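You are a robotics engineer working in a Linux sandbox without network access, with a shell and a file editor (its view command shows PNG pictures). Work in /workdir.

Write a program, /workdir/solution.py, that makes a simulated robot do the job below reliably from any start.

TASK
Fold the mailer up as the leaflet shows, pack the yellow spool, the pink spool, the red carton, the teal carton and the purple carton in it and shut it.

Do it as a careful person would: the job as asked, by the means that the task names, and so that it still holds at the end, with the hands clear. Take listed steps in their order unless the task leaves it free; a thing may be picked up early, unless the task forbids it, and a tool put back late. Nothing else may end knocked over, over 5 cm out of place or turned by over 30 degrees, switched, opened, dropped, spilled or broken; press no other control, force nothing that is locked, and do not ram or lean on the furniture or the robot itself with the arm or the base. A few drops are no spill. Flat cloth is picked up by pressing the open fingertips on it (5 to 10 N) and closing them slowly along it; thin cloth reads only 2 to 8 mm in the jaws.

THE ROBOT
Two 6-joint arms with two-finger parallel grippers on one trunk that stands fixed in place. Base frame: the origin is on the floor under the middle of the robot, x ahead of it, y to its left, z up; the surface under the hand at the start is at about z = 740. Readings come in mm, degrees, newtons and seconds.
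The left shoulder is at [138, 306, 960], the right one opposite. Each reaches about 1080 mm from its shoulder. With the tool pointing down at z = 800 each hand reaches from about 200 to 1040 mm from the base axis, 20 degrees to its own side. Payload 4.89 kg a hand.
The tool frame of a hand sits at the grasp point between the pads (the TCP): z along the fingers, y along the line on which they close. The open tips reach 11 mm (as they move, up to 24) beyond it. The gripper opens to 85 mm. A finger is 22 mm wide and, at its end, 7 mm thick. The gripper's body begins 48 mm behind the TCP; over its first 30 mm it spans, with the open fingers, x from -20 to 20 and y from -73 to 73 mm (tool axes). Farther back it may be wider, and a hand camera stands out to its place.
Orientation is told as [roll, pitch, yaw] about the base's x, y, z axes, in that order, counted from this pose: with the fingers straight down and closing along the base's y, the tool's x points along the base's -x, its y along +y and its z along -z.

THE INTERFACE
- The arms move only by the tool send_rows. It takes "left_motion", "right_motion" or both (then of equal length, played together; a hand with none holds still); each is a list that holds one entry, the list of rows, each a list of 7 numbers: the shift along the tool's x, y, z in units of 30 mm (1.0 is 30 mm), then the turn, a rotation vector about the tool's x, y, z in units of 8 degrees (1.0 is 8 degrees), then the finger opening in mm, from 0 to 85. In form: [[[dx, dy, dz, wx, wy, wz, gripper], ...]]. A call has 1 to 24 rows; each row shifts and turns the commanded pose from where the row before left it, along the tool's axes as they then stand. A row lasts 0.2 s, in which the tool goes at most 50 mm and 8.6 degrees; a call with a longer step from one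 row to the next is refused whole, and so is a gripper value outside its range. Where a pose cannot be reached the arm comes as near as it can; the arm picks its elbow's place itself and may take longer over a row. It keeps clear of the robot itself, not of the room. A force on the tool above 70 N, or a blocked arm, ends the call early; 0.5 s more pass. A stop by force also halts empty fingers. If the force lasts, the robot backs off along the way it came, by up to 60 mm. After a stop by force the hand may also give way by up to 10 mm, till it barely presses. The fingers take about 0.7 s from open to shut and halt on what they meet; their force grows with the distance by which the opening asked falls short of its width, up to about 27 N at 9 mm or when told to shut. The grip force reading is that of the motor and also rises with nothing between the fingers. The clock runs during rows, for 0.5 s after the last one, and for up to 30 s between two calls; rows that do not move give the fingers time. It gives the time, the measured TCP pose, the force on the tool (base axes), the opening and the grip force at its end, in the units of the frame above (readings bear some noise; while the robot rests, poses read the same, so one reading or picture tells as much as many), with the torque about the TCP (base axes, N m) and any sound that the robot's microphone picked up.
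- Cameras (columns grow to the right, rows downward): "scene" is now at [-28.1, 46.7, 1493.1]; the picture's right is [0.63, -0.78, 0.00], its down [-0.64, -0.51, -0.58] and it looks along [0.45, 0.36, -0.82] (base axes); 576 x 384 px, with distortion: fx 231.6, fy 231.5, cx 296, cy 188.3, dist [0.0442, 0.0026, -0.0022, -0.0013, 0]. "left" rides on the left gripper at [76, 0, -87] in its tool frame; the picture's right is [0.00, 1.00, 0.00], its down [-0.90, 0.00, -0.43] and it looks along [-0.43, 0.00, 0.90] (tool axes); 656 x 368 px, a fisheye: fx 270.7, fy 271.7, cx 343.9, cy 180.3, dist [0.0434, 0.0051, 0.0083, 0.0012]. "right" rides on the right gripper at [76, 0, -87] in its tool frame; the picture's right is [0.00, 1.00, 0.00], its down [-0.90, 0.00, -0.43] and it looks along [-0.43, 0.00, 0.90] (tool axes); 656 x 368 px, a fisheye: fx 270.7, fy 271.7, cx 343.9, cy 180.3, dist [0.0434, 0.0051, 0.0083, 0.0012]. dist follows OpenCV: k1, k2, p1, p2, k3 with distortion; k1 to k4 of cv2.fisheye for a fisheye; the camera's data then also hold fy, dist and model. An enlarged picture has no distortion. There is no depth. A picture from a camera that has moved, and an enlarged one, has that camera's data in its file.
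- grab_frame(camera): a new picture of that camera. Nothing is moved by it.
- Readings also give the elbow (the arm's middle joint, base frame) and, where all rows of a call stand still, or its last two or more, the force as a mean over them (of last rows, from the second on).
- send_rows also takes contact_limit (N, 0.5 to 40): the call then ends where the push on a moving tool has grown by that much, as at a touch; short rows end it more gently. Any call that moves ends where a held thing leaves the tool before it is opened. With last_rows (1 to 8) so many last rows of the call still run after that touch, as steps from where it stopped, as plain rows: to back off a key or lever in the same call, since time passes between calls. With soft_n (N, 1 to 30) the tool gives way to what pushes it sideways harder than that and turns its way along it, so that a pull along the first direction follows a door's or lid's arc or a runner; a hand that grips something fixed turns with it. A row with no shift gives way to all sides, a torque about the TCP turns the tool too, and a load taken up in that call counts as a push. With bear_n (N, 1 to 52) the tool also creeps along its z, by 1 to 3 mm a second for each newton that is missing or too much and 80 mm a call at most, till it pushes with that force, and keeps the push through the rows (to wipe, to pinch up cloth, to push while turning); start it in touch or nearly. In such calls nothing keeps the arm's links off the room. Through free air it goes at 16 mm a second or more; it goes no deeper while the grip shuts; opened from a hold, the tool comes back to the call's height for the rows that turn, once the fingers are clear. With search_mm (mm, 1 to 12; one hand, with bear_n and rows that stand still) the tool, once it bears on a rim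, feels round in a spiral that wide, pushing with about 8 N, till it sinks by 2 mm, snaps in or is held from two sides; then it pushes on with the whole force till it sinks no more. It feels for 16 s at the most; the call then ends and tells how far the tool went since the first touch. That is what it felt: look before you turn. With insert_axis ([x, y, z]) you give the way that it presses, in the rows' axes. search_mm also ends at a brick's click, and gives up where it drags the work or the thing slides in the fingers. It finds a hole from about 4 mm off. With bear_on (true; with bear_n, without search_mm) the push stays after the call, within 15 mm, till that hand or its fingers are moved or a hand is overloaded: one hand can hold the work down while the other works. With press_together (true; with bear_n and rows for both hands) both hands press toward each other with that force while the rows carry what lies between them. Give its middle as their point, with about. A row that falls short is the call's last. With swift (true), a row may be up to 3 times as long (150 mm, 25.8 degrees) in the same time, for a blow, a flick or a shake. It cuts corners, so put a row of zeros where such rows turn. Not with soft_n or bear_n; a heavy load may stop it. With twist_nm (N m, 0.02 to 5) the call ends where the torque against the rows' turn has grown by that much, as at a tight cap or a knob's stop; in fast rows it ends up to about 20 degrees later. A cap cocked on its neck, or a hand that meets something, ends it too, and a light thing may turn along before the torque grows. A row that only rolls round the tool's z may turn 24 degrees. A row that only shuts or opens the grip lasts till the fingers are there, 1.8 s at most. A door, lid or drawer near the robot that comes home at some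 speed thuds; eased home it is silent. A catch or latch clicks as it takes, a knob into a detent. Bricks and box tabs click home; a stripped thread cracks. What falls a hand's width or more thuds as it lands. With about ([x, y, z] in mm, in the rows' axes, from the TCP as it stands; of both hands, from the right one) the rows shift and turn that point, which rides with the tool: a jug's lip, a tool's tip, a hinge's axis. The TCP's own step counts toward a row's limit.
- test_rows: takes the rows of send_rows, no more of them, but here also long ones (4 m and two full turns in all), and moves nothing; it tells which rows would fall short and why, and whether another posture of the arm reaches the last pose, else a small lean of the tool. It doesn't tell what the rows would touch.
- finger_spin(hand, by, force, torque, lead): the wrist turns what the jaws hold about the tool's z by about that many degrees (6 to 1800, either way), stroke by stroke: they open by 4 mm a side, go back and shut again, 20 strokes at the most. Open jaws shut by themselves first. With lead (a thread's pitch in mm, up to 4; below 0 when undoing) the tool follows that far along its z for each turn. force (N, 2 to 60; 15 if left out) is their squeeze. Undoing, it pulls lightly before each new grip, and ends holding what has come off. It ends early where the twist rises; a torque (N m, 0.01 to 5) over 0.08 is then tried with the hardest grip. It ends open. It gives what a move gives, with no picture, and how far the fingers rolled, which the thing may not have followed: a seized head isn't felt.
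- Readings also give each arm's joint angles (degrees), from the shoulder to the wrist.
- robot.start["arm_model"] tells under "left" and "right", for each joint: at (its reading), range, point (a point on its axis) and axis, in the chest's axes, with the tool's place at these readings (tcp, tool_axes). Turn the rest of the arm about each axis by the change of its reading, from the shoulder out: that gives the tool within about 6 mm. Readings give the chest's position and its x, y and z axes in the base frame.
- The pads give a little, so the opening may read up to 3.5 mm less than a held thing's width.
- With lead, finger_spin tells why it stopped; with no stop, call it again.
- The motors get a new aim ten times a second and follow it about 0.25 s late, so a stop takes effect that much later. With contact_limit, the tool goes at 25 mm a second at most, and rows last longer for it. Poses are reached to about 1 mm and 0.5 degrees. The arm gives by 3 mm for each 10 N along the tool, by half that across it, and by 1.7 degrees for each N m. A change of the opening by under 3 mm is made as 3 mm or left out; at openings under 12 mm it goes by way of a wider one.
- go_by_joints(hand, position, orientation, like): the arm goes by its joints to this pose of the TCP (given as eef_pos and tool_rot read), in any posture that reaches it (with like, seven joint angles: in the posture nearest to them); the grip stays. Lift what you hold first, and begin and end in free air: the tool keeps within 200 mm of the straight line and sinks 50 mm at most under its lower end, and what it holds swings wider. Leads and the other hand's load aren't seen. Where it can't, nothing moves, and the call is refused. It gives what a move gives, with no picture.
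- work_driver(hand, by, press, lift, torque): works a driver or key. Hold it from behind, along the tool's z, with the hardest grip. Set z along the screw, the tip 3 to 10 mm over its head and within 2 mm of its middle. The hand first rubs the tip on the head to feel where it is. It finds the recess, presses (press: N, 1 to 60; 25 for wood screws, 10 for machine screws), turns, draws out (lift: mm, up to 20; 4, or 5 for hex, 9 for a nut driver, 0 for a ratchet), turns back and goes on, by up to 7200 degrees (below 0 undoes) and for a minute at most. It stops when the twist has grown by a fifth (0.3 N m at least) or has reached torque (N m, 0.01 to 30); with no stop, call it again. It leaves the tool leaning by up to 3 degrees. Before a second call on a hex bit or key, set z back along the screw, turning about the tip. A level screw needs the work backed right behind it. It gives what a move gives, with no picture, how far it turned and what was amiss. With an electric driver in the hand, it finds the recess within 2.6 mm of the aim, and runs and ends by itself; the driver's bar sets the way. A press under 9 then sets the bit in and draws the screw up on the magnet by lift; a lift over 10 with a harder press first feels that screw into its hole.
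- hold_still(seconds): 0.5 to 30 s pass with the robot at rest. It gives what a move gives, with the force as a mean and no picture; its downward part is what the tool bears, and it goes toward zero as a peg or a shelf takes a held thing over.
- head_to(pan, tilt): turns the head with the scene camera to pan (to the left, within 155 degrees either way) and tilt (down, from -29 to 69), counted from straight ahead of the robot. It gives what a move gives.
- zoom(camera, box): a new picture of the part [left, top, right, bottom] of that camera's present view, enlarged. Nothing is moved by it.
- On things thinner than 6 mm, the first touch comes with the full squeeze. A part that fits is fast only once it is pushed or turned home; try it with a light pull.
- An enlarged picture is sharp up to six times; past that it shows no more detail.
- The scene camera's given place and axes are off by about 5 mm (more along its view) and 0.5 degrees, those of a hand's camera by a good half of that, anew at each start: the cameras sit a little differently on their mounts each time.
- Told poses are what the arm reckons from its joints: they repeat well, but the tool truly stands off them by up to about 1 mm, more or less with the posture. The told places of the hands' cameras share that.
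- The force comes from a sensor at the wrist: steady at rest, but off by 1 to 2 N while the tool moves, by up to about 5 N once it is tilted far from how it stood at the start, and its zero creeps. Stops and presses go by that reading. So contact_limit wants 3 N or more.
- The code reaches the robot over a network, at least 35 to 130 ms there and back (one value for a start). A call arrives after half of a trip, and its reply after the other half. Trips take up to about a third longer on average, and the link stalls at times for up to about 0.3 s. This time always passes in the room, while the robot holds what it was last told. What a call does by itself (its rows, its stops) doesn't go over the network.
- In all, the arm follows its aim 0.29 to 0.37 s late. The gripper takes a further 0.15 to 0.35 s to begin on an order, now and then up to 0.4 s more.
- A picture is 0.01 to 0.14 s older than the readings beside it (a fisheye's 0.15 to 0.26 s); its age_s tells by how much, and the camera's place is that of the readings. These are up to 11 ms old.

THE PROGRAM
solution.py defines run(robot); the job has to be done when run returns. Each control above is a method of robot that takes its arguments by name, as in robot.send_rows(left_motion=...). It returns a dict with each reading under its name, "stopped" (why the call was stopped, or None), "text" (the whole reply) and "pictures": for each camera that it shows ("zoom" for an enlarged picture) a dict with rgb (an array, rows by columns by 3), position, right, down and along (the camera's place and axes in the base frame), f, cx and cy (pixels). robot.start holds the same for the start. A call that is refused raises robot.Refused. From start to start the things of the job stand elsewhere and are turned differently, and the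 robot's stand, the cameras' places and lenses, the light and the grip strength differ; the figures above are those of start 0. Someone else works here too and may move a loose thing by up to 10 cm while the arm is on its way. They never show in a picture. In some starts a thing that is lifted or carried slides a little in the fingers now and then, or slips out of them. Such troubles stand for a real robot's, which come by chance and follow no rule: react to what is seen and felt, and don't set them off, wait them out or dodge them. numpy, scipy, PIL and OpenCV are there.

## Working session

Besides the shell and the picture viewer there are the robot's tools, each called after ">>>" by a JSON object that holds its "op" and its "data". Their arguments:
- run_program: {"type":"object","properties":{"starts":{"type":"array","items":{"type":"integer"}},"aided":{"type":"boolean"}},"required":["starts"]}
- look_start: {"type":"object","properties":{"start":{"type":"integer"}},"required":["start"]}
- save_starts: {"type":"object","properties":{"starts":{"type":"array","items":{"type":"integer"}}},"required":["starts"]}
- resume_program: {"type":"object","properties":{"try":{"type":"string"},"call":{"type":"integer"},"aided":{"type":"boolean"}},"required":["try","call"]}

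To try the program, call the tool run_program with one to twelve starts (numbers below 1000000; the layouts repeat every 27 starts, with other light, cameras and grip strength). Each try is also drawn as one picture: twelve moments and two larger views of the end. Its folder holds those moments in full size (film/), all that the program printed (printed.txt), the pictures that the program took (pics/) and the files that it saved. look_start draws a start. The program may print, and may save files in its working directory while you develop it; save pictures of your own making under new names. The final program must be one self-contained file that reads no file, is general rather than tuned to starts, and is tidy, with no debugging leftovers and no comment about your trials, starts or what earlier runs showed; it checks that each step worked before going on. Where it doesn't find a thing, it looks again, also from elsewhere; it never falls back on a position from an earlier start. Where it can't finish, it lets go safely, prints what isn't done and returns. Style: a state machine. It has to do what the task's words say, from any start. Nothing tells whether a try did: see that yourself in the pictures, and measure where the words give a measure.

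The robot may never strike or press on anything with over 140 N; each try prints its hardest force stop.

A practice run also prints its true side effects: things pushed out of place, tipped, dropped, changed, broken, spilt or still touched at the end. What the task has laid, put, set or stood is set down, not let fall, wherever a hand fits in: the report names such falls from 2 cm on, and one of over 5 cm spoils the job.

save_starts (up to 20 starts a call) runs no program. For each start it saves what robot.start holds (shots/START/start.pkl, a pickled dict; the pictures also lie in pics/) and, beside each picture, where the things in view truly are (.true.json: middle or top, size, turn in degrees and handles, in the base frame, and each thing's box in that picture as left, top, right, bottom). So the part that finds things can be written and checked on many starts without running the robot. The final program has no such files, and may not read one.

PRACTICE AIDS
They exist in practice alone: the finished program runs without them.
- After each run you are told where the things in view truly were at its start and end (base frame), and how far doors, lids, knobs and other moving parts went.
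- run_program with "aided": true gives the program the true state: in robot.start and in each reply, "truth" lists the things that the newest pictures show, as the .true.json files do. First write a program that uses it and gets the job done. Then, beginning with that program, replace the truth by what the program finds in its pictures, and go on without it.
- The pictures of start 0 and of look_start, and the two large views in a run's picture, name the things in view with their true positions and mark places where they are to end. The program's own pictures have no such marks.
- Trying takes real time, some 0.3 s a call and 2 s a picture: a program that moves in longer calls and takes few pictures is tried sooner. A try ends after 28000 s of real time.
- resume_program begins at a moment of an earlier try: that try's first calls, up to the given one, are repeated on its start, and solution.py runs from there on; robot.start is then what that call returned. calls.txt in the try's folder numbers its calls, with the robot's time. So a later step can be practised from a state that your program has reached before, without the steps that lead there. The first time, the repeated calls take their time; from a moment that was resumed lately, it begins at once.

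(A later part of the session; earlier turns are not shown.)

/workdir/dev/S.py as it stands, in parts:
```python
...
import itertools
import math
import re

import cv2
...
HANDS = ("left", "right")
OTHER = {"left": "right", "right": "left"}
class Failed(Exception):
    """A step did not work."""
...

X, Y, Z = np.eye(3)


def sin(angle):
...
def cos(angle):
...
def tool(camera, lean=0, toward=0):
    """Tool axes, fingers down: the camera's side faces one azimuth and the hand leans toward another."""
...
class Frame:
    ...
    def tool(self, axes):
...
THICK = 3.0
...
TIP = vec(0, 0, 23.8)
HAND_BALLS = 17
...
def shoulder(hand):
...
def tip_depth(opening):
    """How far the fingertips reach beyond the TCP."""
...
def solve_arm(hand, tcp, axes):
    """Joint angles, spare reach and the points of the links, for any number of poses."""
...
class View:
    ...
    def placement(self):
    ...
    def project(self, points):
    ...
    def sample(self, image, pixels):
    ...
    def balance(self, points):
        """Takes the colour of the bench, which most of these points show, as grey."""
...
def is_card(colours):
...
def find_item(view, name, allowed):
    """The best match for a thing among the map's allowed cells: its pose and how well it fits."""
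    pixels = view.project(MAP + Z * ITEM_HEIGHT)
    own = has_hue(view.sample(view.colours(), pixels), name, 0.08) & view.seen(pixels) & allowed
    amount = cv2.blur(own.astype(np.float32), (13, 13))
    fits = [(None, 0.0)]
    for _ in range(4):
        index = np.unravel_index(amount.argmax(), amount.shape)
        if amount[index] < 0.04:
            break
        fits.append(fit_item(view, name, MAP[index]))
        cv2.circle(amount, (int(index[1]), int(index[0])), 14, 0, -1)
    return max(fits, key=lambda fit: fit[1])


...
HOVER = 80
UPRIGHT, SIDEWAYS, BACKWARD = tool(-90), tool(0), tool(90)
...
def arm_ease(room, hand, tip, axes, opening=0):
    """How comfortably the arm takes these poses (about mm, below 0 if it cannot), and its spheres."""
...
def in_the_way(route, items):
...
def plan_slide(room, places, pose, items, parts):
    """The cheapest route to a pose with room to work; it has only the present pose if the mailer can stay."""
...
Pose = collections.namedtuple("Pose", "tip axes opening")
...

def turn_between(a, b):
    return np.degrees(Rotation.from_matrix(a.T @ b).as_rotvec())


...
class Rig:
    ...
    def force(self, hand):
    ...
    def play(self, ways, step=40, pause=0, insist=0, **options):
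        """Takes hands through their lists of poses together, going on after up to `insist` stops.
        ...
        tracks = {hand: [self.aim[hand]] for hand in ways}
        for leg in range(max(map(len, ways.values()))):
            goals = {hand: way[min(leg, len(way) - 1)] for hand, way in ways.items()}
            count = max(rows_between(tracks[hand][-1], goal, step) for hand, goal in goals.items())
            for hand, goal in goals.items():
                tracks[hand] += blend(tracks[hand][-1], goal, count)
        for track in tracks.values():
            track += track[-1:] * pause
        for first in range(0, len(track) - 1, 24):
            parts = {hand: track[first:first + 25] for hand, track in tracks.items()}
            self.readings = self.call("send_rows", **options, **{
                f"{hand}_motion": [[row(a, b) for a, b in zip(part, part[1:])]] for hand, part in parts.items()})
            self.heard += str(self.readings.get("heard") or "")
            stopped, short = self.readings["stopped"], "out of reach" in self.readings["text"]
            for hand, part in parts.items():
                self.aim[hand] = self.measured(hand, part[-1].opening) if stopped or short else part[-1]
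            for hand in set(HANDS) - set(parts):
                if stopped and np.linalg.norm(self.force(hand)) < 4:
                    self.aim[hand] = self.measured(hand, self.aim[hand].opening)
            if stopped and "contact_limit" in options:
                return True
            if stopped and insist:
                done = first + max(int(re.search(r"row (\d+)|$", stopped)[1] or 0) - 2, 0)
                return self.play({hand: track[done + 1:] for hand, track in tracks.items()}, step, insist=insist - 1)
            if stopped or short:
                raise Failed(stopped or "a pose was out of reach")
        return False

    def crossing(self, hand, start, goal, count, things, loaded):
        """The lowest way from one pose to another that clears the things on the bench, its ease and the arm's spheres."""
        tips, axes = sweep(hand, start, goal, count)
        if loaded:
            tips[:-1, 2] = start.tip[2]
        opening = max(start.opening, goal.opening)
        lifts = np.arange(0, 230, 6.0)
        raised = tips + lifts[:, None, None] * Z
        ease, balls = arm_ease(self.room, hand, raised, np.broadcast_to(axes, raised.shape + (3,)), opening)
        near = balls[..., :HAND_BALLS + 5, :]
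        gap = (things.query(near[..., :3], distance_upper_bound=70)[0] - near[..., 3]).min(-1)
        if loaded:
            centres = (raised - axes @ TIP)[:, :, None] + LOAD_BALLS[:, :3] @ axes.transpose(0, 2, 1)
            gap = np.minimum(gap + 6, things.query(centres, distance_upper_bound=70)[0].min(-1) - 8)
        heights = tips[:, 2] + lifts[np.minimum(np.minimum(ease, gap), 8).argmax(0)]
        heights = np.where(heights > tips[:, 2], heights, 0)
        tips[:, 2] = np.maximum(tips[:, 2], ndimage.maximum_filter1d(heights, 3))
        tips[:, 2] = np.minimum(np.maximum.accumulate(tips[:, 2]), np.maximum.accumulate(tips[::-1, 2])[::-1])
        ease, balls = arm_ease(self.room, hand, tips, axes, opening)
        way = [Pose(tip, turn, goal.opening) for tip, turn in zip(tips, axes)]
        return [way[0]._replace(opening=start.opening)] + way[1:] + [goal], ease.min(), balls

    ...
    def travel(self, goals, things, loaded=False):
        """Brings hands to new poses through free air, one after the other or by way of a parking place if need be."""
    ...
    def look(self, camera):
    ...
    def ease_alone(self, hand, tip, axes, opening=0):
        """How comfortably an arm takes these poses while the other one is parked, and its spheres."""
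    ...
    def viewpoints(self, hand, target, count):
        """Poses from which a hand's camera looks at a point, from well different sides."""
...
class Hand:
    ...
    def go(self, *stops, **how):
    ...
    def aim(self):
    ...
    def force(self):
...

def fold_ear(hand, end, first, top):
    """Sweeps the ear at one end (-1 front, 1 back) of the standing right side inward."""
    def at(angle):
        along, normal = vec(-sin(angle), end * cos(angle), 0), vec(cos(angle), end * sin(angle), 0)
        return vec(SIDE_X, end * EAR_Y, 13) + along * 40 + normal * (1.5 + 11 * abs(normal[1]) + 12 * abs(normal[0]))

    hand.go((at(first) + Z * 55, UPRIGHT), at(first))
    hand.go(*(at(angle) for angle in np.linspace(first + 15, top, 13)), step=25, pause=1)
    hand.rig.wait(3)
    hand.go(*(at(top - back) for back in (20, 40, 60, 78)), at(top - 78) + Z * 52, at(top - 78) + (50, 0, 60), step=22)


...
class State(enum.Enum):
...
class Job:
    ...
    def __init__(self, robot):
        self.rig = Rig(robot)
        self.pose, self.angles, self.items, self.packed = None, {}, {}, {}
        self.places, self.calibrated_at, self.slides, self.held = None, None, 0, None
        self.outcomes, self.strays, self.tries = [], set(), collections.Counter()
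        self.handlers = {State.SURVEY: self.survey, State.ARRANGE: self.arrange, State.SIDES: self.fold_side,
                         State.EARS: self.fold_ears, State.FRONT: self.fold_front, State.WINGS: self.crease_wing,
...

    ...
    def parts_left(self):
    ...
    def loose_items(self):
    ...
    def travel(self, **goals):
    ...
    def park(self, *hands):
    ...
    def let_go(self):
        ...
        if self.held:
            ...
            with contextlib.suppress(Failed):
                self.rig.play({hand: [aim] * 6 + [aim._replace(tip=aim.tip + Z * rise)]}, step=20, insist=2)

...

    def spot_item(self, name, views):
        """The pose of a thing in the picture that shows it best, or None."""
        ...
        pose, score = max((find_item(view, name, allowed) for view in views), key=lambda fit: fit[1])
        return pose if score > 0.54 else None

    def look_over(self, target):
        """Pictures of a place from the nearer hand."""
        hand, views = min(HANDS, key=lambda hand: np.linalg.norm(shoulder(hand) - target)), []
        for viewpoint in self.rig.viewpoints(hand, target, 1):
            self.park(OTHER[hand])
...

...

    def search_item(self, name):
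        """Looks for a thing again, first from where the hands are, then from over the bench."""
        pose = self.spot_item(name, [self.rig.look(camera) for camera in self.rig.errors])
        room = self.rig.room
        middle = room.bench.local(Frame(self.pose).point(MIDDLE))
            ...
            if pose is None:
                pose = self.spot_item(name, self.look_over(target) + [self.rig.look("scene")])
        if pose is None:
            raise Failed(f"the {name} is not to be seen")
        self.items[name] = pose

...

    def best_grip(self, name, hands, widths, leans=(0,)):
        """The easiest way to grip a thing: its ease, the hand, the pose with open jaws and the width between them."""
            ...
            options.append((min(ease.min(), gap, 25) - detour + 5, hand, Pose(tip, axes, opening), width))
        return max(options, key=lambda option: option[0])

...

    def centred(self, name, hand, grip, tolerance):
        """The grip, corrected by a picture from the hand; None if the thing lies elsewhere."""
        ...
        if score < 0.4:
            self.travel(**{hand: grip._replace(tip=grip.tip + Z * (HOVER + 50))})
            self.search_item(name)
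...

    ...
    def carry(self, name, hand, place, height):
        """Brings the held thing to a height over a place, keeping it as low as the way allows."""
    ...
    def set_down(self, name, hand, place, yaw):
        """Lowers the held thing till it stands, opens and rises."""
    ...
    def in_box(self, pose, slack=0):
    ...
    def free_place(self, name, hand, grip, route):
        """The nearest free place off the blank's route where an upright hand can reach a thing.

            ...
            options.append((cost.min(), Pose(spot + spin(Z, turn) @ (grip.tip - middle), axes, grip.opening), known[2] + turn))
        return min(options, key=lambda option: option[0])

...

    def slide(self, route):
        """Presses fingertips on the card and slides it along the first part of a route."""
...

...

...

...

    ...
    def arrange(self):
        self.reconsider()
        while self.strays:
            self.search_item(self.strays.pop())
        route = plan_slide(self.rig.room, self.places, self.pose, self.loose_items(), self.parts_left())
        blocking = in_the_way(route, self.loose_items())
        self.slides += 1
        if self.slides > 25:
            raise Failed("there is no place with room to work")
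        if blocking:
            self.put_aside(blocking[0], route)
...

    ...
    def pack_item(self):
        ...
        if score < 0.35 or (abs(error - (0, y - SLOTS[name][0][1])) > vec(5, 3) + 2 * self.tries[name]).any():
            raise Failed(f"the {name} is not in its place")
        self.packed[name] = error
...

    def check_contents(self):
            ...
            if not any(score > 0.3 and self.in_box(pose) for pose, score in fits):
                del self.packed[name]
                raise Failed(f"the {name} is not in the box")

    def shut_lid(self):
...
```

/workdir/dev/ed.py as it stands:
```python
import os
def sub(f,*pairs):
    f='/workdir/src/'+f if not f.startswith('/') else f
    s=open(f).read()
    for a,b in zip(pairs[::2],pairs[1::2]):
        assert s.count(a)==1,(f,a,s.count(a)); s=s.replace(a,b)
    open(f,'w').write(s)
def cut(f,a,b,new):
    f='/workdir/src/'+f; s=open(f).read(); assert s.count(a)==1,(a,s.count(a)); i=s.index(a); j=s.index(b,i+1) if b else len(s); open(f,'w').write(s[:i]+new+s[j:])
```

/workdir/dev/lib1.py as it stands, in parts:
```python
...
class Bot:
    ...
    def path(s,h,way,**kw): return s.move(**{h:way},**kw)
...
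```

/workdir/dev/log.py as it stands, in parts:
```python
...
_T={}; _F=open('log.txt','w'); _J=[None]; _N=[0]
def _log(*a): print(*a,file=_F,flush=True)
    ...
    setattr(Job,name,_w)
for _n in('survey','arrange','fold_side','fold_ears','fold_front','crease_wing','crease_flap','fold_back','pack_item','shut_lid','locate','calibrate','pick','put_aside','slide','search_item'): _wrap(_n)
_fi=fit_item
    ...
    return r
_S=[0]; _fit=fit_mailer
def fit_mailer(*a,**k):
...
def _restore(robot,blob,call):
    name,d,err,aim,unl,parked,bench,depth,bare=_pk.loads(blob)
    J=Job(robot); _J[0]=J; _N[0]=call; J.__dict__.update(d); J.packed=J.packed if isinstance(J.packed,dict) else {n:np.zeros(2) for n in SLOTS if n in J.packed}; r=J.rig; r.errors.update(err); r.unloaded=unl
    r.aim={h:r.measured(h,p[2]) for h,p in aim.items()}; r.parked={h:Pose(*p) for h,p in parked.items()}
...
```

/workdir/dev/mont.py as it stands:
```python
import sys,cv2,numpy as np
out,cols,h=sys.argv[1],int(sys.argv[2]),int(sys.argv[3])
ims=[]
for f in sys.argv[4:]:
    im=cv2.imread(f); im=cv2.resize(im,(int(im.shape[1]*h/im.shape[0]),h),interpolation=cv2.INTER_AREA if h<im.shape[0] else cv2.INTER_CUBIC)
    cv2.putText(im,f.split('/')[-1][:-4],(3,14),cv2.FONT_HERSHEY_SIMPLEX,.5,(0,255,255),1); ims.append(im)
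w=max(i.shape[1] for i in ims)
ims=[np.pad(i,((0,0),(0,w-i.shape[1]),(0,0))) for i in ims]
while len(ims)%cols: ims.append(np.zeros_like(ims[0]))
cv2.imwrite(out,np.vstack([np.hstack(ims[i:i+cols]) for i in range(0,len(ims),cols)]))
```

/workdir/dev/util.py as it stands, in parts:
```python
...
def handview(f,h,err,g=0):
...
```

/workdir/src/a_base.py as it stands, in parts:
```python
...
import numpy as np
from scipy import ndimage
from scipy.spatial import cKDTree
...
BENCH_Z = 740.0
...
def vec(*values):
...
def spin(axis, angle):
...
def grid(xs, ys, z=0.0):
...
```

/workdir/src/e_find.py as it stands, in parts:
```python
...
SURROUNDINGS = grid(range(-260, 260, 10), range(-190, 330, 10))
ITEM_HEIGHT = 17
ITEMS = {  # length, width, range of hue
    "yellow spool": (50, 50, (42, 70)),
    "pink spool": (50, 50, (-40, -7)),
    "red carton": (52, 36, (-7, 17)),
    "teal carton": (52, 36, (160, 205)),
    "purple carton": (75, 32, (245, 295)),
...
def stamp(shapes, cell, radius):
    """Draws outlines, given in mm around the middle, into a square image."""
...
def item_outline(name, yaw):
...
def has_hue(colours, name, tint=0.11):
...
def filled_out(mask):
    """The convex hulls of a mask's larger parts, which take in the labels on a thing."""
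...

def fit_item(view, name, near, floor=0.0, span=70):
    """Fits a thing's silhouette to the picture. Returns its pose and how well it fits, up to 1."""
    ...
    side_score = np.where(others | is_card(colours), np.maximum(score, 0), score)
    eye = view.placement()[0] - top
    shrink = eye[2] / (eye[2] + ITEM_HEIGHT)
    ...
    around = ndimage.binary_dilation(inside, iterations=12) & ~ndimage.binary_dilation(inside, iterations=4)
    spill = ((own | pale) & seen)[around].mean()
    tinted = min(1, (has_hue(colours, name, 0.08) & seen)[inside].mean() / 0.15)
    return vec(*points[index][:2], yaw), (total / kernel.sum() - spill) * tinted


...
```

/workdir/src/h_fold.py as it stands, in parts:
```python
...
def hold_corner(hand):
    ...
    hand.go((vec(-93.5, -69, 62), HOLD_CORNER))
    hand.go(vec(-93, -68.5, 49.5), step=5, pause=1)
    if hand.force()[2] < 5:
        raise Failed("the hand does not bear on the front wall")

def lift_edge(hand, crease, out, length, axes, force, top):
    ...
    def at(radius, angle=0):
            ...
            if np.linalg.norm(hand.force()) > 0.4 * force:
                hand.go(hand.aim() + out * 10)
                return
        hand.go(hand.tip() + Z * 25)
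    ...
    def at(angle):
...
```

```bash
cd /workdir && dev/lg 058 220 262 310 200 | cut -c1-170; echo; grep -B16 -A3 "FAILED fold_front" runs/058_start227/log.txt | cut -c1-200 | tr -s ' '; grep -h "hold_corner:1171" runs/058_*/log.txt | tr -s ' ' | cut -d'|' -f1 | cut -d' ' -f5- | paste - - 
```

```text
 263 478.5 approach:1519 l[-40.2 199.4 78.4] F[-1. 0.9 -0.4] w0.0 r[153.3 200.7 80.1] F[-0. 0.8 -0.2] w0.0 | lbe=94 ls=90 rbe=95 rs=90 wt=92 
 267 480.6 hold:1162 l[-39.6 200.5 7.7] F[-0.3 0.3 0.5] w0.0 | iw=87 lbe=94 ls=90 rbe=95 rs=90 
 268 483.3 hold:1163 l[-39.6 200.3 3.4] F[-6.9 -3.9 19.1] w0.0 | iw=87 lbe=94 ls=90 rbe=95 rs=90 
 272 486.8 lift_edge:1182 r[149.2 200.9 -0.1] F[0. -0.2 3.7] w0.0 | iw=87 lbe=94 ls=90 rbe=95 rs=90 
 273 488.5 lift_edge:1186 r[143.2 200.7 -0.1] F[2.2 0.2 3.8] w0.0 | iw=87 lbe=94 ls=90 rbe=95 rs=90 
 274 489.8 lift_edge:1186 r[141.1 200.9 0.] F[3.7 -0.8 4.4] w0.0 | iw=87 lbe=94 ls=90 rbe=95 rs=90 
 275 491.2 lift_edge:1186 r[140.8 201.2 -0.2] F[8.2 0.4 4.2] w0.0 | iw=87 lbe=94 ls=90 rbe=95 rs=90 
 276 492.3 lift_edge:1186 r[140.6 201.1 -0.1] F[10.2 0.3 4.4] w0.0 | iw=87 lbe=94 ls=90 rbe=95 rs=90 
 277 495.2 lift_edge:1192 r[133.6 201.5 21.2] F[11.3 0.1 2.4] w0.0 | iw=87 lbe=94 ls=90 rbe=95 rlw=33 rs=90 
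 278 496.2 lift_edge:1194 r[138.1 200.2 20.4] F[-0.5 -0.4 0.1] w0.0 | iw=87 lbe=94 ls=90 rbe=95 rlw=12 rs=90 
 279 497.3 fold_panel:1208 r[154.3 200.9 12.4] F[-0.6 -0.4 0.2] w0.0 | iw=87 lbe=94 ls=90 rbe=95 rlw=12 rs=90 
 280 502.1 fold_panel:1209 r[77. 200.9 10.7] F[-0.6 -0.3 0.] w0.0 | iw=87 lbe=94 ls=90 rbe=95 rlw=12 rs=90 
 282 508.1 fold_panel:1211 r[100.3 200.3 37.3] F[-0.5 -0.3 -0.2] w0.0 | iw=87 lbe=94 ls=90 rbe=95 rlw=12 rs=90 
 283 509.3 rise:1130 r[100.8 200.7 80.6] F[-0.4 -0.1 -0.5] w0.0 | iw=87 lbe=94 ls=90 rbe=95 rlw=12 rs=90 
 284 510.8 rise:1130 l[-39. 200.6 98.7] F[-0.7 1. -1.6] w0.0 | lbe=94 ls=90 rbe=95 rfe=90 rlw=12 rs=90 
!! FAILED crease_wing the card has sprung back
 288 514.0 let_go:1503 l[-39.3 200.7 108.9] F[-0.4 0.2 -0.6] w0.0 | lbe=94 ls=90 rbe=95 rfe=90 rlw=12 rs=90 
 289 516.1 let_go:1503 r[100.6 200.8 100.3] F[-0.2 -0.4 -0.3] w0.0 | lbe=94 ls=90 rbe=95 rlw=12 rs=90 wt=92 
## arrange call 289 t 516.1 cpu 105
## crease_wing call 292 t 516.1 cpu 105
 293 519.0 approach:1519 l[-40.2 199.8 80.] F[-0.4 0. -0.1] w0.0 r[153. 200.3 79.8] F[-0.8 -0.3 0.3] w0.0 | lbe=94 ls=90 rbe=95 rlw=12 rs=90 
 297 521.1 hold:1162 l[-39.9 199.7 9.] F[-0. 0.3 0.5] w0.0 | iw=87 lbe=94 ls=90 rbe=95 rlw=12 rs=90 
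 298 523.8 hold:1163 l[-39.2 200.9 3.3] F[-4.5 -2.8 16.6] w0.0 | iw=87 lbe=94 ls=90 rbe=95 rlw=12 rs=90 
 302 526.0 fold_panel:1208 r[152.9 199.5 12.4] F[0.6 -0.2 -0.5] w0.0 | iw=87 lbe=94 ls=90 rbe=95 rlw=12 rs=90 
 303 530.7 fold_panel:1209 r[75.9 199.9 13.] F[0.7 0.9 3.8] w0.0 | lbe=94 ls=90 rbe=95 rfe=90 rlw=155 rs=90 
 305 537.8 fold_panel:1211 r[99.3 200.5 36.7] F[0.9 -0.4 -0.4] w0.0 | iw=87 lbe=94 ls=90 rbe=95 rlw=95 rs=90 
 306 538.9 rise:1130 r[99. 201.1 79.8] F[0.2 0.4 -0.9] w0.0 | iw=87 lbe=94 ls=90 rbe=95 rlw=90 rs=90 
 307 540.4 rise:1130 l[-40.3 200.9 99.7] F[0.2 0. -1.] w0.0 | lbe=94 ls=90 rbe=95 rfe=90 rlw=90 rs=90 
## crease_wing call 310 t 540.4 cpu 108

## fold_front call 209 t 388.1 cpu 93
 210 395.3 approach:1519 l[10.5 20.5 79.4] F[ 0.4 -0.6 -0.8] w0.0 r[ 24.9 -186.3 79.6] F[ 0.2 -0.3 0.4] w0.0 | lbe=94 ls=86 rbe=95 rfe=82 rs=88 
 211 396.2 approach:1519 l[10.5 20.5 79.3] F[ 0.6 -0.7 -0.9] w0.0 r[ 24.8 -186.2 79.7] F[ 0.1 -0.1 0.1] w0.0 | lbe=94 ls=86 rbe=95 rfe=82 rs=88 
 @ locate [ 599.2 -62.2 -112. ] err [-1.8 0.8 -0. ] tilt 0 share 0.91 | lbe=94 lfe=82 ls=86 rbe=95 rfe=82 rs=88
 215 398.2 hold:1162 l[10. 20.2 12.4] F[ 0.1 0.1 -0.1] w0.0 | lbe=94 ls=86 rbe=95 rfe=82 rs=88 
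 216 400.9 hold:1163 l[10.6 20.3 7.3] F[-1.5 1.1 26.6] w0.0 | lbe=94 ls=86 rbe=95 rfe=82 rs=88 
 @ locate [ 599.1 -62.2 -112. ] err [-1.9 0.8 -0. ] tilt 0 share 0.87 | lbe=94 lfe=82 ls=86 rbe=95 rfe=82 rs=88
 220 404.4 lift_edge:1182 r[ 24.8 -182.7 -0.1] F[1.3 0.1 4.3] w0.0 | lbe=94 ls=86 rbe=95 rfe=82 rs=88 
 221 406.1 lift_edge:1186 r[ 24.8 -176.5 0. ] F[ 0.3 -4.6 5. ] w0.0 | lbe=94 ls=86 rbe=95 rfe=82 rs=88 
 222 407.4 lift_edge:1186 r[ 24.8 -176. 0.1] F[ 0.6 -9.2 5.7] w0.0 | lbe=94 ls=86 rbe=95 rfe=82 rs=88 
 223 408.5 lift_edge:1186 r[ 25. -175.1 0. ] F[ -0.2 -13.3 6.4] w0.0 | lbe=94 ls=86 rbe=95 rfe=82 rs=88 
 224 411.4 lift_edge:1192 r[ 25.7 -157.8 33.7] F[ 3.3 -16. 9.9] w0.0 | iw=28 lbe=94 ls=86 rbe=95 rfe=82 rs=88 wt=16 
 225 412.3 lift_edge:1194 r[ 25.6 -163.9 31.4] F[ 0.4 -4.6 1.1] w0.0 | fw=3 iw=21 lbe=94 ls=86 rbe=95 rfe=82 rs=88 wt=11 
 226 414.2 roll_front:1251 r[ 25.1 -185.5 0.2] F[0.4 0.2 0.1] w0.0 | iw=10 lbe=94 ls=86 rbe=95 rfe=82 rs=88 wt=3 
 227 418.5 roll_front:1252 r[ 25.5 -58.1 77.3] F[-0.5 0.4 0. ] w0.0 | lbe=94 lfe=82 ls=86 rbe=95 rfe=82 rs=88 wt=3 
 228 421.1 roll_front:1255 r[ 25.4 -40.4 49.6] F[-0.7 0.3 -0.1] w0.0 | lbe=94 lfe=82 ls=86 rbe=95 rfe=82 rs=88 wt=3 
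!! FAILED fold_front the inner wall is not under the finger
 229 423.9 let_go:1503 l[10.8 17.8 87.9] F[ 0.2 -0. -0.6] w0.0 | iw=10 lbe=94 lfe=82 rbe=95 rfe=82 rs=88 wt=3 
 230 426.4 let_go:1503 r[ 25.1 -40.2 99.4] F[-0.2 0.3 -0.4] w0.0 | lbe=94 lfe=82 ls=86 rbe=95 rfe=82 rs=88 wt=3 
## arrange call 230 t 426.4 cpu 94
l[-92.3 -69.2 52.6] F[ 0.2 -2.2 6.9] w0.0 	l[-93. -69.2 52.3] F[-0.6 -0.3 4.9] w0.0 
l[-93.3 -68.5 52.1] F[ 0.3 -1.6 9.2] w0.0 	l[-92. -68.4 53. ] F[-0.9 -1.5 8.4] w0.0 
r[ 92.3 -68.2 53.2] F[-0.1 -1. 6.9] w0.0 	l[-92.7 -68.5 52.5] F[ 0.4 -2.2 9.7] w0.0 
l[-92.3 -68.7 52.7] F[ 0.2 -1.4 6.2] w0.0 	l[-93.1 -67.7 53.7] F[-0.9 -1.5 11.4] w0.0 
l[-94.2 -68. 53.6] F[-1.8 -2.9 10.1] w0.0 	l[-93.1 -68.3 53.7] F[ 0.8 -2.4 9.6] w0.0 
l[-93.1 -68. 53.3] F[ 0. -2.4 9.8] w0.0 	l[-92.2 -67.6 53.5] F[ 0.1 -1.3 5.4] w0.0 
l[-93.1 -68.7 52.4] F[ 0. -1.1 3.4] w0.0 	l[-93.5 -68.8 52.2] F[-0.3 -1.7 8.7] w0.0 
l[-92.3 -68.7 53. ] F[ 0.3 -0.7 5.3] w0.0 	l[-93.2 -68.2 53.4] F[-1.6 -3.8 8.3] w0.0 
l[-93.9 -68.4 53.3] F[-1.1 -1.4 6. ] w0.0 	l[-93. -68.6 53. ] F[-0.7 -1.7 8.7] w0.0 
l[-93.5 -68.6 52.8] F[ 0.7 -1.3 6.5] w0.0 	l[-94.1 -69.1 52.7] F[ 0.5 -2.5 9. ] w0.0 
l[-92.8 -69.2 52.9] F[ 0.7 -1.5 7.2] w0.0 	r[ 93.2 -68.6 53.2] F[ 0.6 -2.3 9.3] w0.0 
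r[ 93.2 -68.5 53.1] F[ 0.4 -1.4 6.4] w0.0 	l[-93.2 -67.1 53.4] F[ 0.6 -2.1 9.1] w0.0 
r[ 92.3 -68.4 53.4] F[ 1.1 -1.3 9.2] w0.0 	
```

```bash
cd /workdir && cat > dev/t20.py <<'E'
import glob,re,collections
R=collections.defaultdict(list)
for d in sorted(glob.glob('runs/058_*')):
    L=open(d+'/log.txt').read().split('\n'); st=None
    for i,l in enumerate(L):
        if l.startswith('##'): st=l.split()[1]
        if 'lift_edge:1192' in l:
            g=lambda l:dict((k,int(v)) for k,v in re.findall(r'(\w+)=(-?\d+)',l))
            a,b=g(l),g(L[i+2])
            ch=[k for k in a if k in b and abs(a[k]-b[k])>5 and a[k]<70]
            F=re.search(r'F\[(.*?)\]',l)[1].split()
            R[st].append(' '.join(f'{a[k]}>{b[k]}' for k in ch)+f" F{max(abs(float(F[0])),abs(float(F[1]))):.0f}")
for k,v in R.items(): print(k,' | '.join(v))
E
python3 dev/t20.py
```

```text
fold_side 37>14 F12 | 36>14 F12 | 39>15 F9 | 38>15 F12 | 38>14 F10 | 36>14 F13 | 35>13 F13 | 38>15 F12 | 36>13 F12 | 37>14 F13 | 36>13 F12 | 37>14 F11 | 35>12 F13 | 37>14 F8 | 37>14 F11 | 37>14 F12 | 36>13 F12 | 38>15 F11 | 36>14 F12 | 38>14 F12 | 36>14 F14 | 37>14 F13 | 37>14 F13 | 37>14 F11
fold_front 29>10 19>5 F15 | 31>12 18>5 F15 | 31>11 19>5 F15 | 30>11 16>3 F16 | 34>13 16>3 F16 | 30>11 17>4 F16 | 28>10 16>3 F16 | 43>18 18>4 F7 | 35>14 15>2 F16 | 31>12 17>4 F15 | 32>12 16>3 F16 | 34>13 16>3 F16 | 32>12 14>2 F17
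crease_wing 34>12 F12 | 36>13 F11 | 35>13 F11 | 36>14 F11 | 36>14 F12 | 33>12 F10 | 33>12 F11 | 36>14 F12 | 36>14 F11 | 35>13 F12 | 37>14 F12 | 34>12 F11 | 32>12 F12 | 34>12 F13 | 35>13 F12 | 33>12 F12 | 35>13 F11 | 37>14 F12 | 33>12 F12 | 36>14 F12 | 34>13 F13 | 36>14 F12 | 34>12 F12 | 34>13 F12
crease_flap 36>14 F12 | 40>16 F10 | 38>15 F12 | 39>16 F11 | 40>16 F11 | 39>16 F10 | 40>16 F11 | 37>14 F11 | 38>15 F11 | 40>16 F10 | 38>15 F11 | 36>14 F13
```

```bash
cd /workdir && cp -r src /tmp/src_058
cat > dev/p1.py <<'E'
from ed import *
sub('h_fold.py','''    hand.go(vec(-93, -68.5, 49.5), step=5, pause=1)
    if hand.force()[2] < 5:''','''    hand.go(vec(-93, -68.5, 48.5), step=5, pause=2)
    if hand.force()[2] < 3:''',
'''                hand.go(hand.aim() + out * 10)
''','''                hand.go(at(radius, top + 4), at(radius, top + 8), pause=2, insist=1)
                hand.go(hand.aim() + out * 12)
''')
sub('a_base.py','from scipy import ndimage','from scipy import ndimage, optimize')
cut('e_find.py','def fit_item(','    eye = view.placement()[0] - top','''def item_evidence(view, name, top, in_box):
    """A level square around a point, in cells of 1 mm: how much each cell looks like a thing's top and like its side.

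    Also gives the cells that look like any part of the thing, and those that have at least a trace of its colour.
    """
    pixels = view.project(top + SQUARE)
    colours, seen = view.sample(view.colours(), pixels), view.seen(pixels)
    own = has_hue(colours, name)
    others = np.any([filled_out(has_hue(colours, other)) for other in ITEMS if other != name], 0)
    light = colours.max(-1)
    ground = np.maximum(ndimage.grey_opening(light, (55, 55)), np.percentile(np.where(seen, light, 1), 55))
    pale = (light > (1.15 if in_box else 1.22 * ground + 0.05)) & ~is_card(colours) & ~others
    score = np.select([own, filled_out(own & seen), pale], [1, 0.8, 0.6], -0.8) * seen
    side_score = np.where(others | is_card(colours), np.maximum(score, 0), score)
    return score, side_score, (own | pale) & seen, has_hue(colours, name, 0.08) & seen


def fit_item(view, name, near, floor=0.0):
    """Fits the silhouette of a thing that lies flat to the picture. Returns its pose and how well it fits, up to 1."""
    top = vec(*near[:2], BENCH_Z + floor + ITEM_HEIGHT)
    score, side_score, alike, tinted = item_evidence(view, name, top, floor > 0)
''')
sub('e_find.py','''    spill = ((own | pale) & seen)[around].mean()
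    tinted = min(1, (has_hue(colours, name, 0.08) & seen)[inside].mean() / 0.15)
    return vec(*points[index][:2], yaw), (total / kernel.sum() - spill) * tinted
''','''    quality = (total / kernel.sum() - alike[around].mean()) * min(1, tinted[inside].mean() / 0.15)
    return vec(*(top + SQUARE[index])[:2], yaw), quality


def fit_fallen(views, name, near, in_box):
    """Fits a thing that may stand or lean to pictures from different sides.

    Returns its middle, the azimuth of its level axis, its tilt about that axis and its width along it.
    """
    top, evidence = vec(*near[:2], BENCH_Z + ITEM_HEIGHT), []
    for view in views:
        score, side_score, _, _ = item_evidence(view, name, top, in_box)
        evidence.append((view.placement()[0] - top, cv2.GaussianBlur(0.4 * score + 0.6 * side_score, (0, 0), 1)))

    def placed(values, solid):
        x, y, lowest, level, tilt = values
        corners = solid @ (spin(Z, level) @ spin(X, tilt)).T
        return corners + (x, y, lowest - corners[:, 2].min() - ITEM_HEIGHT)

    def cost(values, solid):
        corners, total = placed(values, solid), 0
        for eye, score in evidence:
            cast = (eye + (corners - eye) * eye[2] / (eye[2] - corners[:, 2:]))[:, :2].astype(np.float32)
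            total -= (stamp([cv2.convexHull(cast)[:, 0]], 1, len(score) // 2) * score).sum()
        return total + 2 * values[2]

    fits = []
    for width, yaw in dict(zip(ITEMS[name][:2], (0, 90))).items():
        solid = np.concatenate([item_outline(name, yaw), item_outline(name, yaw) + Z * ITEM_HEIGHT])
        for level in (0, 60, 120):
            bounds = (-40, 40), (-40, 40), (0, 35), (level - 35, level + 35), (-100, 100)
            fit = optimize.differential_evolution(cost, bounds, (solid,), popsize=8, tol=0.003, polish=False, seed=0)
            fits.append((fit.fun, top + placed(fit.x, solid).mean(0), fit.x[3], fit.x[4], width))
    return min(fits, key=lambda fit: fit[0])[1:]
''','ITEM_HEIGHT = 17\n','SQUARE = grid(range(-70, 71), range(-70, 71))\nITEM_HEIGHT = 17\n')
E
cd dev && python3 p1.py && cd .. && dev/cat && cat dev/util.py | head -60; ls runs/058_start220/pics | tail -32 | tr '\n' ' '; grep -n "def arm_ease" -A16 src/f_plan.py
```

```text
import json,pickle,numpy as np,cv2
def loadpic(f):
    c=json.load(open(f[:-4]+'.json')); c['rgb']=cv2.imread(f)[:,:,::-1].copy(); return c
FAR={f'{h}_{k}':v for h,s in(('left',1),('right',-1)) for k,v in(('eef_pos',[0,s*1000,900]),('tool_rot',[0,0,0]),('gripper_width',0))}
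def handview(f,h,err,g=0):
    import S
    c=loadpic(f); A=np.array([c['right'],c['down'],c['along']])
    k=np.array([[0,1,0],[-.9027,0,-.4304],[-.4304,0,.9027]]); R=A.T@k
    u,_,vt=np.linalg.svd(R); R=u@vt
    rd=dict(FAR); rd[h+'_eef_pos']=np.array(c['position'])-R@[76,0,-87]; rd[h+'_tool_rot']=S.Rotation.from_matrix(R@np.diag([-1,1,-1.])).as_euler('xyz',degrees=True); rd[h+'_gripper_width']=g
    return S.View(c,h,R,rd,err)
def startviews(k):
    import S
    s=pickle.load(open(f'/workdir/shots/{k}/start.pkl','rb')); err={c:np.zeros(6) for c in('scene','left','right')}
    sc=s['pictures']['scene']; out={'scene':S.View(sc,'scene',np.array([sc[a] for a in('right','down','along')]).T,s,err)}
    for h in S.HANDS: out[h]=S.View(s['pictures'][h],h,S.from_rpy(s[h+'_tool_rot']),s,err)
    return out,s
def survey(k):
    import S,os
    from lay import layout
    f=f'/workdir/dev/cache/{k}.pkl'
    if os.path.exists(f): return pickle.load(open(f,'rb'))
    vs,s=startviews(k); v=vs['scene']; T=layout(k); m=T['mailer']; p=S.vec(*m['centre'][:2],m['yaw'])
    v.balance(S.MAP); p0=S.search_mailer(v,{},(600,0),range(-180,180,5))[0]; v.errors['scene'][:3]=v.mount.T@[*(p-p0)[:2],0]
    for w in vs.values(): w.balance(S.Frame(p).point(S.grid(range(-260,260,10),range(-170,330,10))))
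    room=S.Room(*S.find_bench(v,p)); items={n:S.vec(*T[n]['centre'][:2],T[n]['yaw']) for n in S.ITEMS}
    room.learn(list(vs.values()),S.outlines(p,{})+[S.footprint(*i) for i in items.items()])
    room.learn([],[S.vec(*q[:2],0)+np.array([S.heading(a)*130 for a in range(0,360,20)]) for q in items.values() if q[0]<600])
    os.makedirs('/workdir/dev/cache',exist_ok=True); pickle.dump((room,p,items),open(f,'wb')); return room,p,items
568_left.json 568_left.png 569_right.json 569_right.png 571_right.json 571_right.png 573_scene.json 573_scene.png 574_left.json 574_left.png 575_right.json 575_right.png 578_zoom.json 578_zoom.png 579_right.json 579_right.png 582_right.json 582_right.png 584_right.json 584_right.png 586_right.json 586_right.png 588_right.json 588_right.png 590_right.json 590_right.png 592_scene.json 592_scene.png 593_left.json 593_left.png 594_right.json 594_right.png 51:def arm_ease(room, hand, tip, axes, opening=0):
52-    """How comfortably the arm takes these poses (about mm, below 0 if it cannot), and its spheres."""
53-    joints, spare, balls = arm_balls(hand, tip - axes @ TIP, axes, opening)
54-    return np.minimum(np.minimum(spare - 8, joint_room(joints) * 2 - 6), room.clearance(balls)), balls
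55-
56-
57-def arms_apart(left, right):
58-    """The room between the two arms, leaving aside that between the two hands."""
59-    return np.minimum(ball_gap(left[..., HAND_BALLS:, :], right), ball_gap(left, right[..., HAND_BALLS:, :])) - 2
60-
61-
62-def rubbing_ease(hand, tips):
63-    """Near its shoulder an arm is too stiff to slide its fingertips over the bench smoothly."""
64-    return (np.linalg.norm((tips - shoulder(hand))[..., :2], axis=-1) - 390) / 5
65-
66-
67-def posture_ease(room, poses, part, mirror):
```

```bash
cd /workdir && cat > dev/p1.py <<'E'
from ed import *
cut('i_job.py','    def best_grip(','    def centred(','''    def grip_option(self, hand, middle, camera, lean, width, things):
        """A grip round a point: its ease, the hand, the pose with open jaws and the width between them."""
        axes, opening = tool(camera, lean, camera), min(width + 22, 85)
        tip = middle + axes[:, 2] * (TIP[2] - tip_depth(width) + 6 - 0.1 * abs(lean))
        ease, balls = self.rig.ease_alone(hand, tip + np.outer((8, 45, HOVER), Z), np.tile(axes, (3, 1, 1)), opening)
        near = balls[:, :HAND_BALLS + 5]
        gap = (things.query(near[..., :3])[0] - near[..., 3]).min() + 10
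        detour = abs(solve_arm(hand, tip, axes)[0][5]) / 60 + np.linalg.norm(tip - shoulder(hand)) / 200 + abs(lean) / 3
        return min(ease.min(), gap, 25) - detour + 5, hand, Pose(tip, axes, opening), width

    def best_grip(self, name, hands, widths, leans=(0,)):
        """The easiest way to grip a thing that lies flat."""
        pose, things = self.items[name], self.things(without=name)
        middle = vec(*pose[:2], BENCH_Z + THICK * self.in_box(pose, 20) + 8)
        return max((self.grip_option(hand, middle, pose[2] + turn, lean, width, things)
                    for hand, width, lean, turn in itertools.product(hands, widths, leans, range(0, 360, 15))
                    if "spool" in name or (turn + 90 * (width == ITEMS[name][0])) % 180 == 0), key=first)

    def pick(self, name, hands, widths, leans=(0,)):
        """Grips a thing that lies flat and lifts it a little. Returns the hand and its pose at the grip."""
        for _ in range(4):
            ease, hand, grip, width = self.best_grip(name, hands, widths, leans)
            if ease < -6:
                break
            self.park(OTHER[hand])
            self.travel(**{hand: raised(grip, HOVER)})
            grip = self.centred(name, hand, grip, 20)
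            if grip:
                self.rig.play({hand: [raised(grip, 50), raised(grip, 24)]}, step=25, pause=2)
                grip = self.centred(name, hand, grip, 8)
            if grip and self.take(name, hand, grip, width, 24):
                return self.held[1:]
        self.strays.add(name)
        raise Failed(f"the {name} cannot be gripped")

    def take(self, name, hand, grip, width, height):
        """Lowers the open jaws from a height round a thing, grips it and lifts it a little. Returns whether it is held."""
        self.rig.play({hand: [raised(grip, height)]})
        if self.rig.play({hand: [grip]}, step=5, contact_limit=8) and self.rig.aim[hand].tip[2] > grip.tip[2] + 4:
            return False
        self.rig.play({hand: [grip._replace(opening=width - 5)]}, pause=5)
        if not width - 4.2 < self.rig.width(hand) < width + 3:
            self.rig.play({hand: [grip]}, pause=4, insist=1)
            return False
        self.held = name, hand, grip._replace(opening=width)
        self.rig.play({hand: [Pose(grip.tip + Z * 12, grip.axes, width - 5)]}, step=12)
        return True

''')
sub('i_job.py','self.travel(**{hand: grip._replace(tip=grip.tip + Z * (HOVER + 50))})','self.travel(**{hand: raised(grip, HOVER + 50)})',
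'''    def slide(self, route):''','''    def lay_flat(self, name):
        """Looks at how a thing has fallen and returns whether it lies flat. If not, lays it on a free place."""
        near, (length, breadth, _) = self.items[name], ITEMS[name]
        views = self.look_over(vec(*near[:2], BENCH_Z), 2)
        middle, level, tilt, width = fit_fallen(views, name, near, self.in_box(near, 20))
        self.items[name] = vec(*middle[:2], level + 90 * (width != length))
        if abs(tilt) < 15 and middle[2] < BENCH_Z + 20:
            return True
        things, options = self.things(without=name), []
        for hand, side, lean in itertools.product(HANDS, (1, -1), (0, -20, 20)):
            levelling = (lean + side * tilt + 102) % 180 - 102
            grips = [(level + 90 * side, width, np.clip(levelling, -50, 25))]
            if abs(tilt) > 75:
                grips.append((level + 90 + 90 * side, ITEM_HEIGHT, lean))
            for camera, across, final in grips:
                left = abs(levelling - final) if across == width else 90
                ease, _, grip, _ = self.grip_option(hand, middle, camera, lean, across, things)
                height = (length + breadth - width) / 2 * sin(left) + ITEM_HEIGHT / 2 * cos(left)
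                laid = self.grip_option(hand, vec(*middle[:2], BENCH_Z + height), camera, final, across, things)[2]
                options.append((min(ease, 8) - left / 8, hand, grip, across, laid))
        merit, hand, grip, width, laid = max(options, key=first)
        if merit < -20:
            raise Failed(f"the hands have no room at the {name}")
        self.park(OTHER[hand])
        self.travel(**{hand: raised(grip, HOVER)})
        if not self.take(name, hand, grip, width, 45):
            raise Failed(f"the {name} cannot be gripped")
        _, place, yaw = self.free_place(name, hand, laid._replace(opening=width), self.pose[None])
        self.rig.play({hand: [raised(self.rig.aim[hand], 48)]}, step=20)
        self.carry(name, hand, place, 30)
        self.set_down(name, hand, place, yaw)
        return False

    def slide(self, route):''',
'''        while self.strays:
            self.search_item(self.strays.pop())
        route = plan_slide(self.rig.room, self.places, self.pose, self.loose_items(), self.parts_left())
        blocking = in_the_way(route, self.loose_items())
        self.slides += 1
        if self.slides > 25:
            raise Failed("there is no place with room to work")
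''','''        self.tries[State.ARRANGE] += 1
        if self.tries[State.ARRANGE] > 40:
            raise Failed("it comes to no end")
        for name in sorted(self.strays):
            self.search_item(name, 0.4)
            if not self.lay_flat(name):
                return State.ARRANGE
            self.strays.remove(name)
        route = plan_slide(self.rig.room, self.places, self.pose, self.loose_items(), self.parts_left())
        blocking = in_the_way(route, self.loose_items())
''',
'self.places, self.calibrated_at, self.slides, self.held = None, None, 0, None','self.places, self.calibrated_at, self.held = None, None, None',
'''    def spot_item(self, name, views):''','''    def spot_item(self, name, views, least=0.54):''',
'return pose if score > 0.54 else None','return pose if score > least else None',
'''    def look_over(self, target):''','''    def look_over(self, target, count=1):''',
'self.rig.viewpoints(hand, target, 1)','self.rig.viewpoints(hand, target, count)',
'    def search_item(self, name):','    def search_item(self, name, least=0.54):',
'for camera in self.rig.errors])\n        room','for camera in self.rig.errors], least)\n        room',
'[self.rig.look("scene")])\n        if pose is None:','[self.rig.look("scene")], least)\n        if pose is None:',
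'''            raise Failed(f"the {name} is not in its place")''','''            self.strays.add(name)
            raise Failed(f"the {name} is not in its place")''',
'''                del self.packed[name]
''','''                del self.packed[name]
                self.strays.add(name)
''',
'return min(options, key=lambda option: option[0])','return min(options, key=first)',
'''        raise Failed(f"the {name} is not to be seen")
''','''        raise Failed(f"the {name} is not to be seen")
''' ,
'self.rig.play({hand: [aim] * 6 + [aim._replace(tip=aim.tip + Z * rise)]}','self.rig.play({hand: [aim] * 6 + [raised(aim, rise)]}')
sub('g_rig.py','def turn_between(','''def raised(pose, height):
    return pose._replace(tip=pose.tip + Z * height)


def turn_between(''','for first in range(0, len(track) - 1, 24):','for begin in range(0, len(track) - 1, 24):','track[first:first + 25]','track[begin:begin + 25]','done = first + max','done = begin + max',
'''        raised = tips + lifts[:, None, None] * Z
        ease, balls = arm_ease(self.room, hand, raised, np.broadcast_to(axes, raised.shape + (3,)), opening)''','''        lifted = tips + lifts[:, None, None] * Z
        ease, balls = arm_ease(self.room, hand, lifted, np.broadcast_to(axes, lifted.shape + (3,)), opening)''','centres = (raised - axes','centres = (lifted - axes')
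sub('h_fold.py','def fold_ear(hand, end, first, top):','def fold_ear(hand, end, start, top):','''    hand.go((at(first) + Z * 55, UPRIGHT), at(first))
    hand.go(*(at(angle) for angle in np.linspace(first + 15,''','''    hand.go((at(start) + Z * 55, UPRIGHT), at(start))
    hand.go(*(at(angle) for angle in np.linspace(start + 15,''')
sub('a_base.py','import math\n','import math\nimport operator\n','X, Y, Z = np.eye(3)\n','X, Y, Z = np.eye(3)\nfirst, second = operator.itemgetter(0), operator.itemgetter(1)\n')
sub('/workdir/dev/log.py',"'slide','search_item'): _wrap","'slide','search_item','lay_flat'): _wrap",'_S=[0]; _fit','''_ff=fit_fallen
def fit_fallen(views,name,*a):
    r=_ff(views,name,*a); _log('   fallen',name,*r,'truth',_T.get(name)); return r
_S=[0]; _fit''',"J.__dict__.update(d);","J.__dict__.update(d); J.tries=collections.Counter(J.tries);")
E
cd dev && python3 p1.py && cd .. && sed -i 's/key=lambda fit: fit\[1\]/key=second/; s/key=lambda fit: fit\[0\]/key=first/; s/key=lambda option: option\[0\]/key=first/' src/*.py && grep -n "\bfirst\b\|\bsecond\b" src/*.py | grep -v '"""' | grep -v "key=" ; dev/res 058 220 416; cat > dev/t21.py <<'E'
import sys,time; sys.path.insert(0,'dev')
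import S,util,numpy as np
np.set_printoptions(suppress=True,precision=1)
err={c:np.zeros(6) for c in('scene','left','right')}
import glob
fs=sorted(glob.glob('runs/058_start220/pics/*_right.png'))
fs=[f for f in fs if 421<int(f.split('/')[-1][:3])<432]; print(fs)
vs=[util.handview(f,'right',err,70) for f in fs]
for v in vs: v.balance(S.grid(range(500,700,10),range(-400,-250,10),740))
for pair in ((0,1),(1,2),(2,3)):
    t=time.time(); print(S.fit_fallen([vs[i] for i in pair],'teal carton',S.vec(591,-226,0),False),time.time()-t)
E
python3 dev/t21.py
```

```text
src/a_base.py:36:first, second = operator.itemgetter(0), operator.itemgetter(1)
2153 solution.py
23:08:38
['runs/058_start220/pics/423_right.png', 'runs/058_start220/pics/428_right.png', 'runs/058_start220/pics/430_right.png']
(array([ 633.1, -248.8,  760.7]), np.float64(14.490573413423304), np.float64(77.66704191586187), 52) 4.4804322719573975
(array([ 632.9, -248.9,  759.4]), np.float64(13.106290766435375), np.float64(77.57813935715434), 52) 5.629322528839111Traceback (most recent call last):
  File "/workdir/dev/t21.py", line 11, in <module>
    t=time.time(); print(S.fit_fallen([vs[i] for i in pair],'teal carton',S.vec(591,-226,0),False),time.time()-t)
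                                       ~~^^^
IndexError: list index out of range
```

```bash
cd /workdir && ls runs/058_start220/pics | grep png | awk -F_ '$1>405 && $1<470' | tr '\n' ' '; python3 dev/mont.py /tmp/m.png 3 330 $(ls runs/058_start220/pics/*_right.png | awk -F/ '{split($4,a,"_"); if (a[1]>422 && a[1]<452) print}' | head -6)
```

```text
408_zoom.png 409_left.png 410_right.png 414_right.png 416_right.png 422_zoom.png 423_right.png 428_right.png 430_right.png 432_right.png 439_zoom.png 440_right.png 445_right.png 447_right.png 449_right.png 457_zoom.png 458_right.png 459_scene.png 460_left.png 461_right.png 463_right.png 465_right.png 467_right.png 469_right.png 
```

View /tmp/m.png

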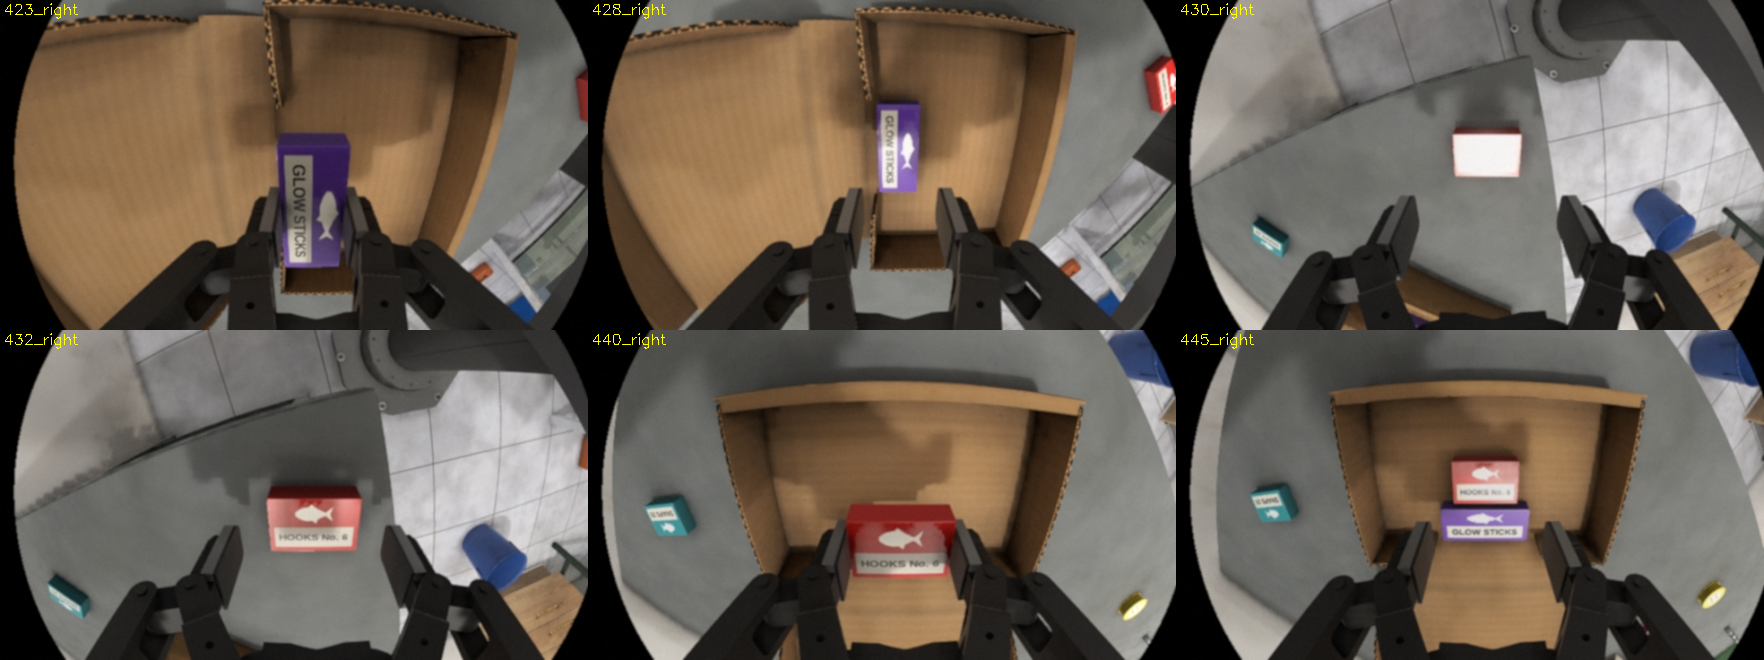

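```bash
cd /workdir && sed -i 's/421<int(f.split(.\/.)\[-1\]\[:3\])<432/462<int(f.split("\/")[-1][:3])<470/' dev/t21.py && python3 dev/t21.py; head -5 runs/058_start220/calls.txt; sed -n 445,455p runs/058_start220/calls.txt | cut -c1-120
```

```text
['runs/058_start220/pics/463_right.png', 'runs/058_start220/pics/465_right.png', 'runs/058_start220/pics/467_right.png', 'runs/058_start220/pics/469_right.png']
(array([ 578.8, -244.4,  766.9]), np.float64(-17.6260620367273), np.float64(89.15147985786996), 36) 2.811720132827759
(array([ 578.4, -244.6,  767.8]), np.float64(-17.422171411063694), np.float64(-91.5536562244704), 36) 2.6620852947235107
(array([ 578.4, -244.2,  767.8]), np.float64(-17.81635318412914), np.float64(-90.87462474580744), 36) 2.9695732593536377
1 0.1 s grab_frame
2 0.2 s grab_frame
3 0.2 s grab_frame
4 5.5 s send_rows
5 5.5 s zoom
445 777.6 s send_rows
446 777.7 s grab_frame
447 780.0 s send_rows
448 780.0 s grab_frame
449 780.1 s grab_frame
450 780.2 s grab_frame
451 786.1 s send_rows
452 786.1 s grab_frame
453 786.3 s grab_frame
454 790.3 s send_rows
455 790.4 s grab_frame
```

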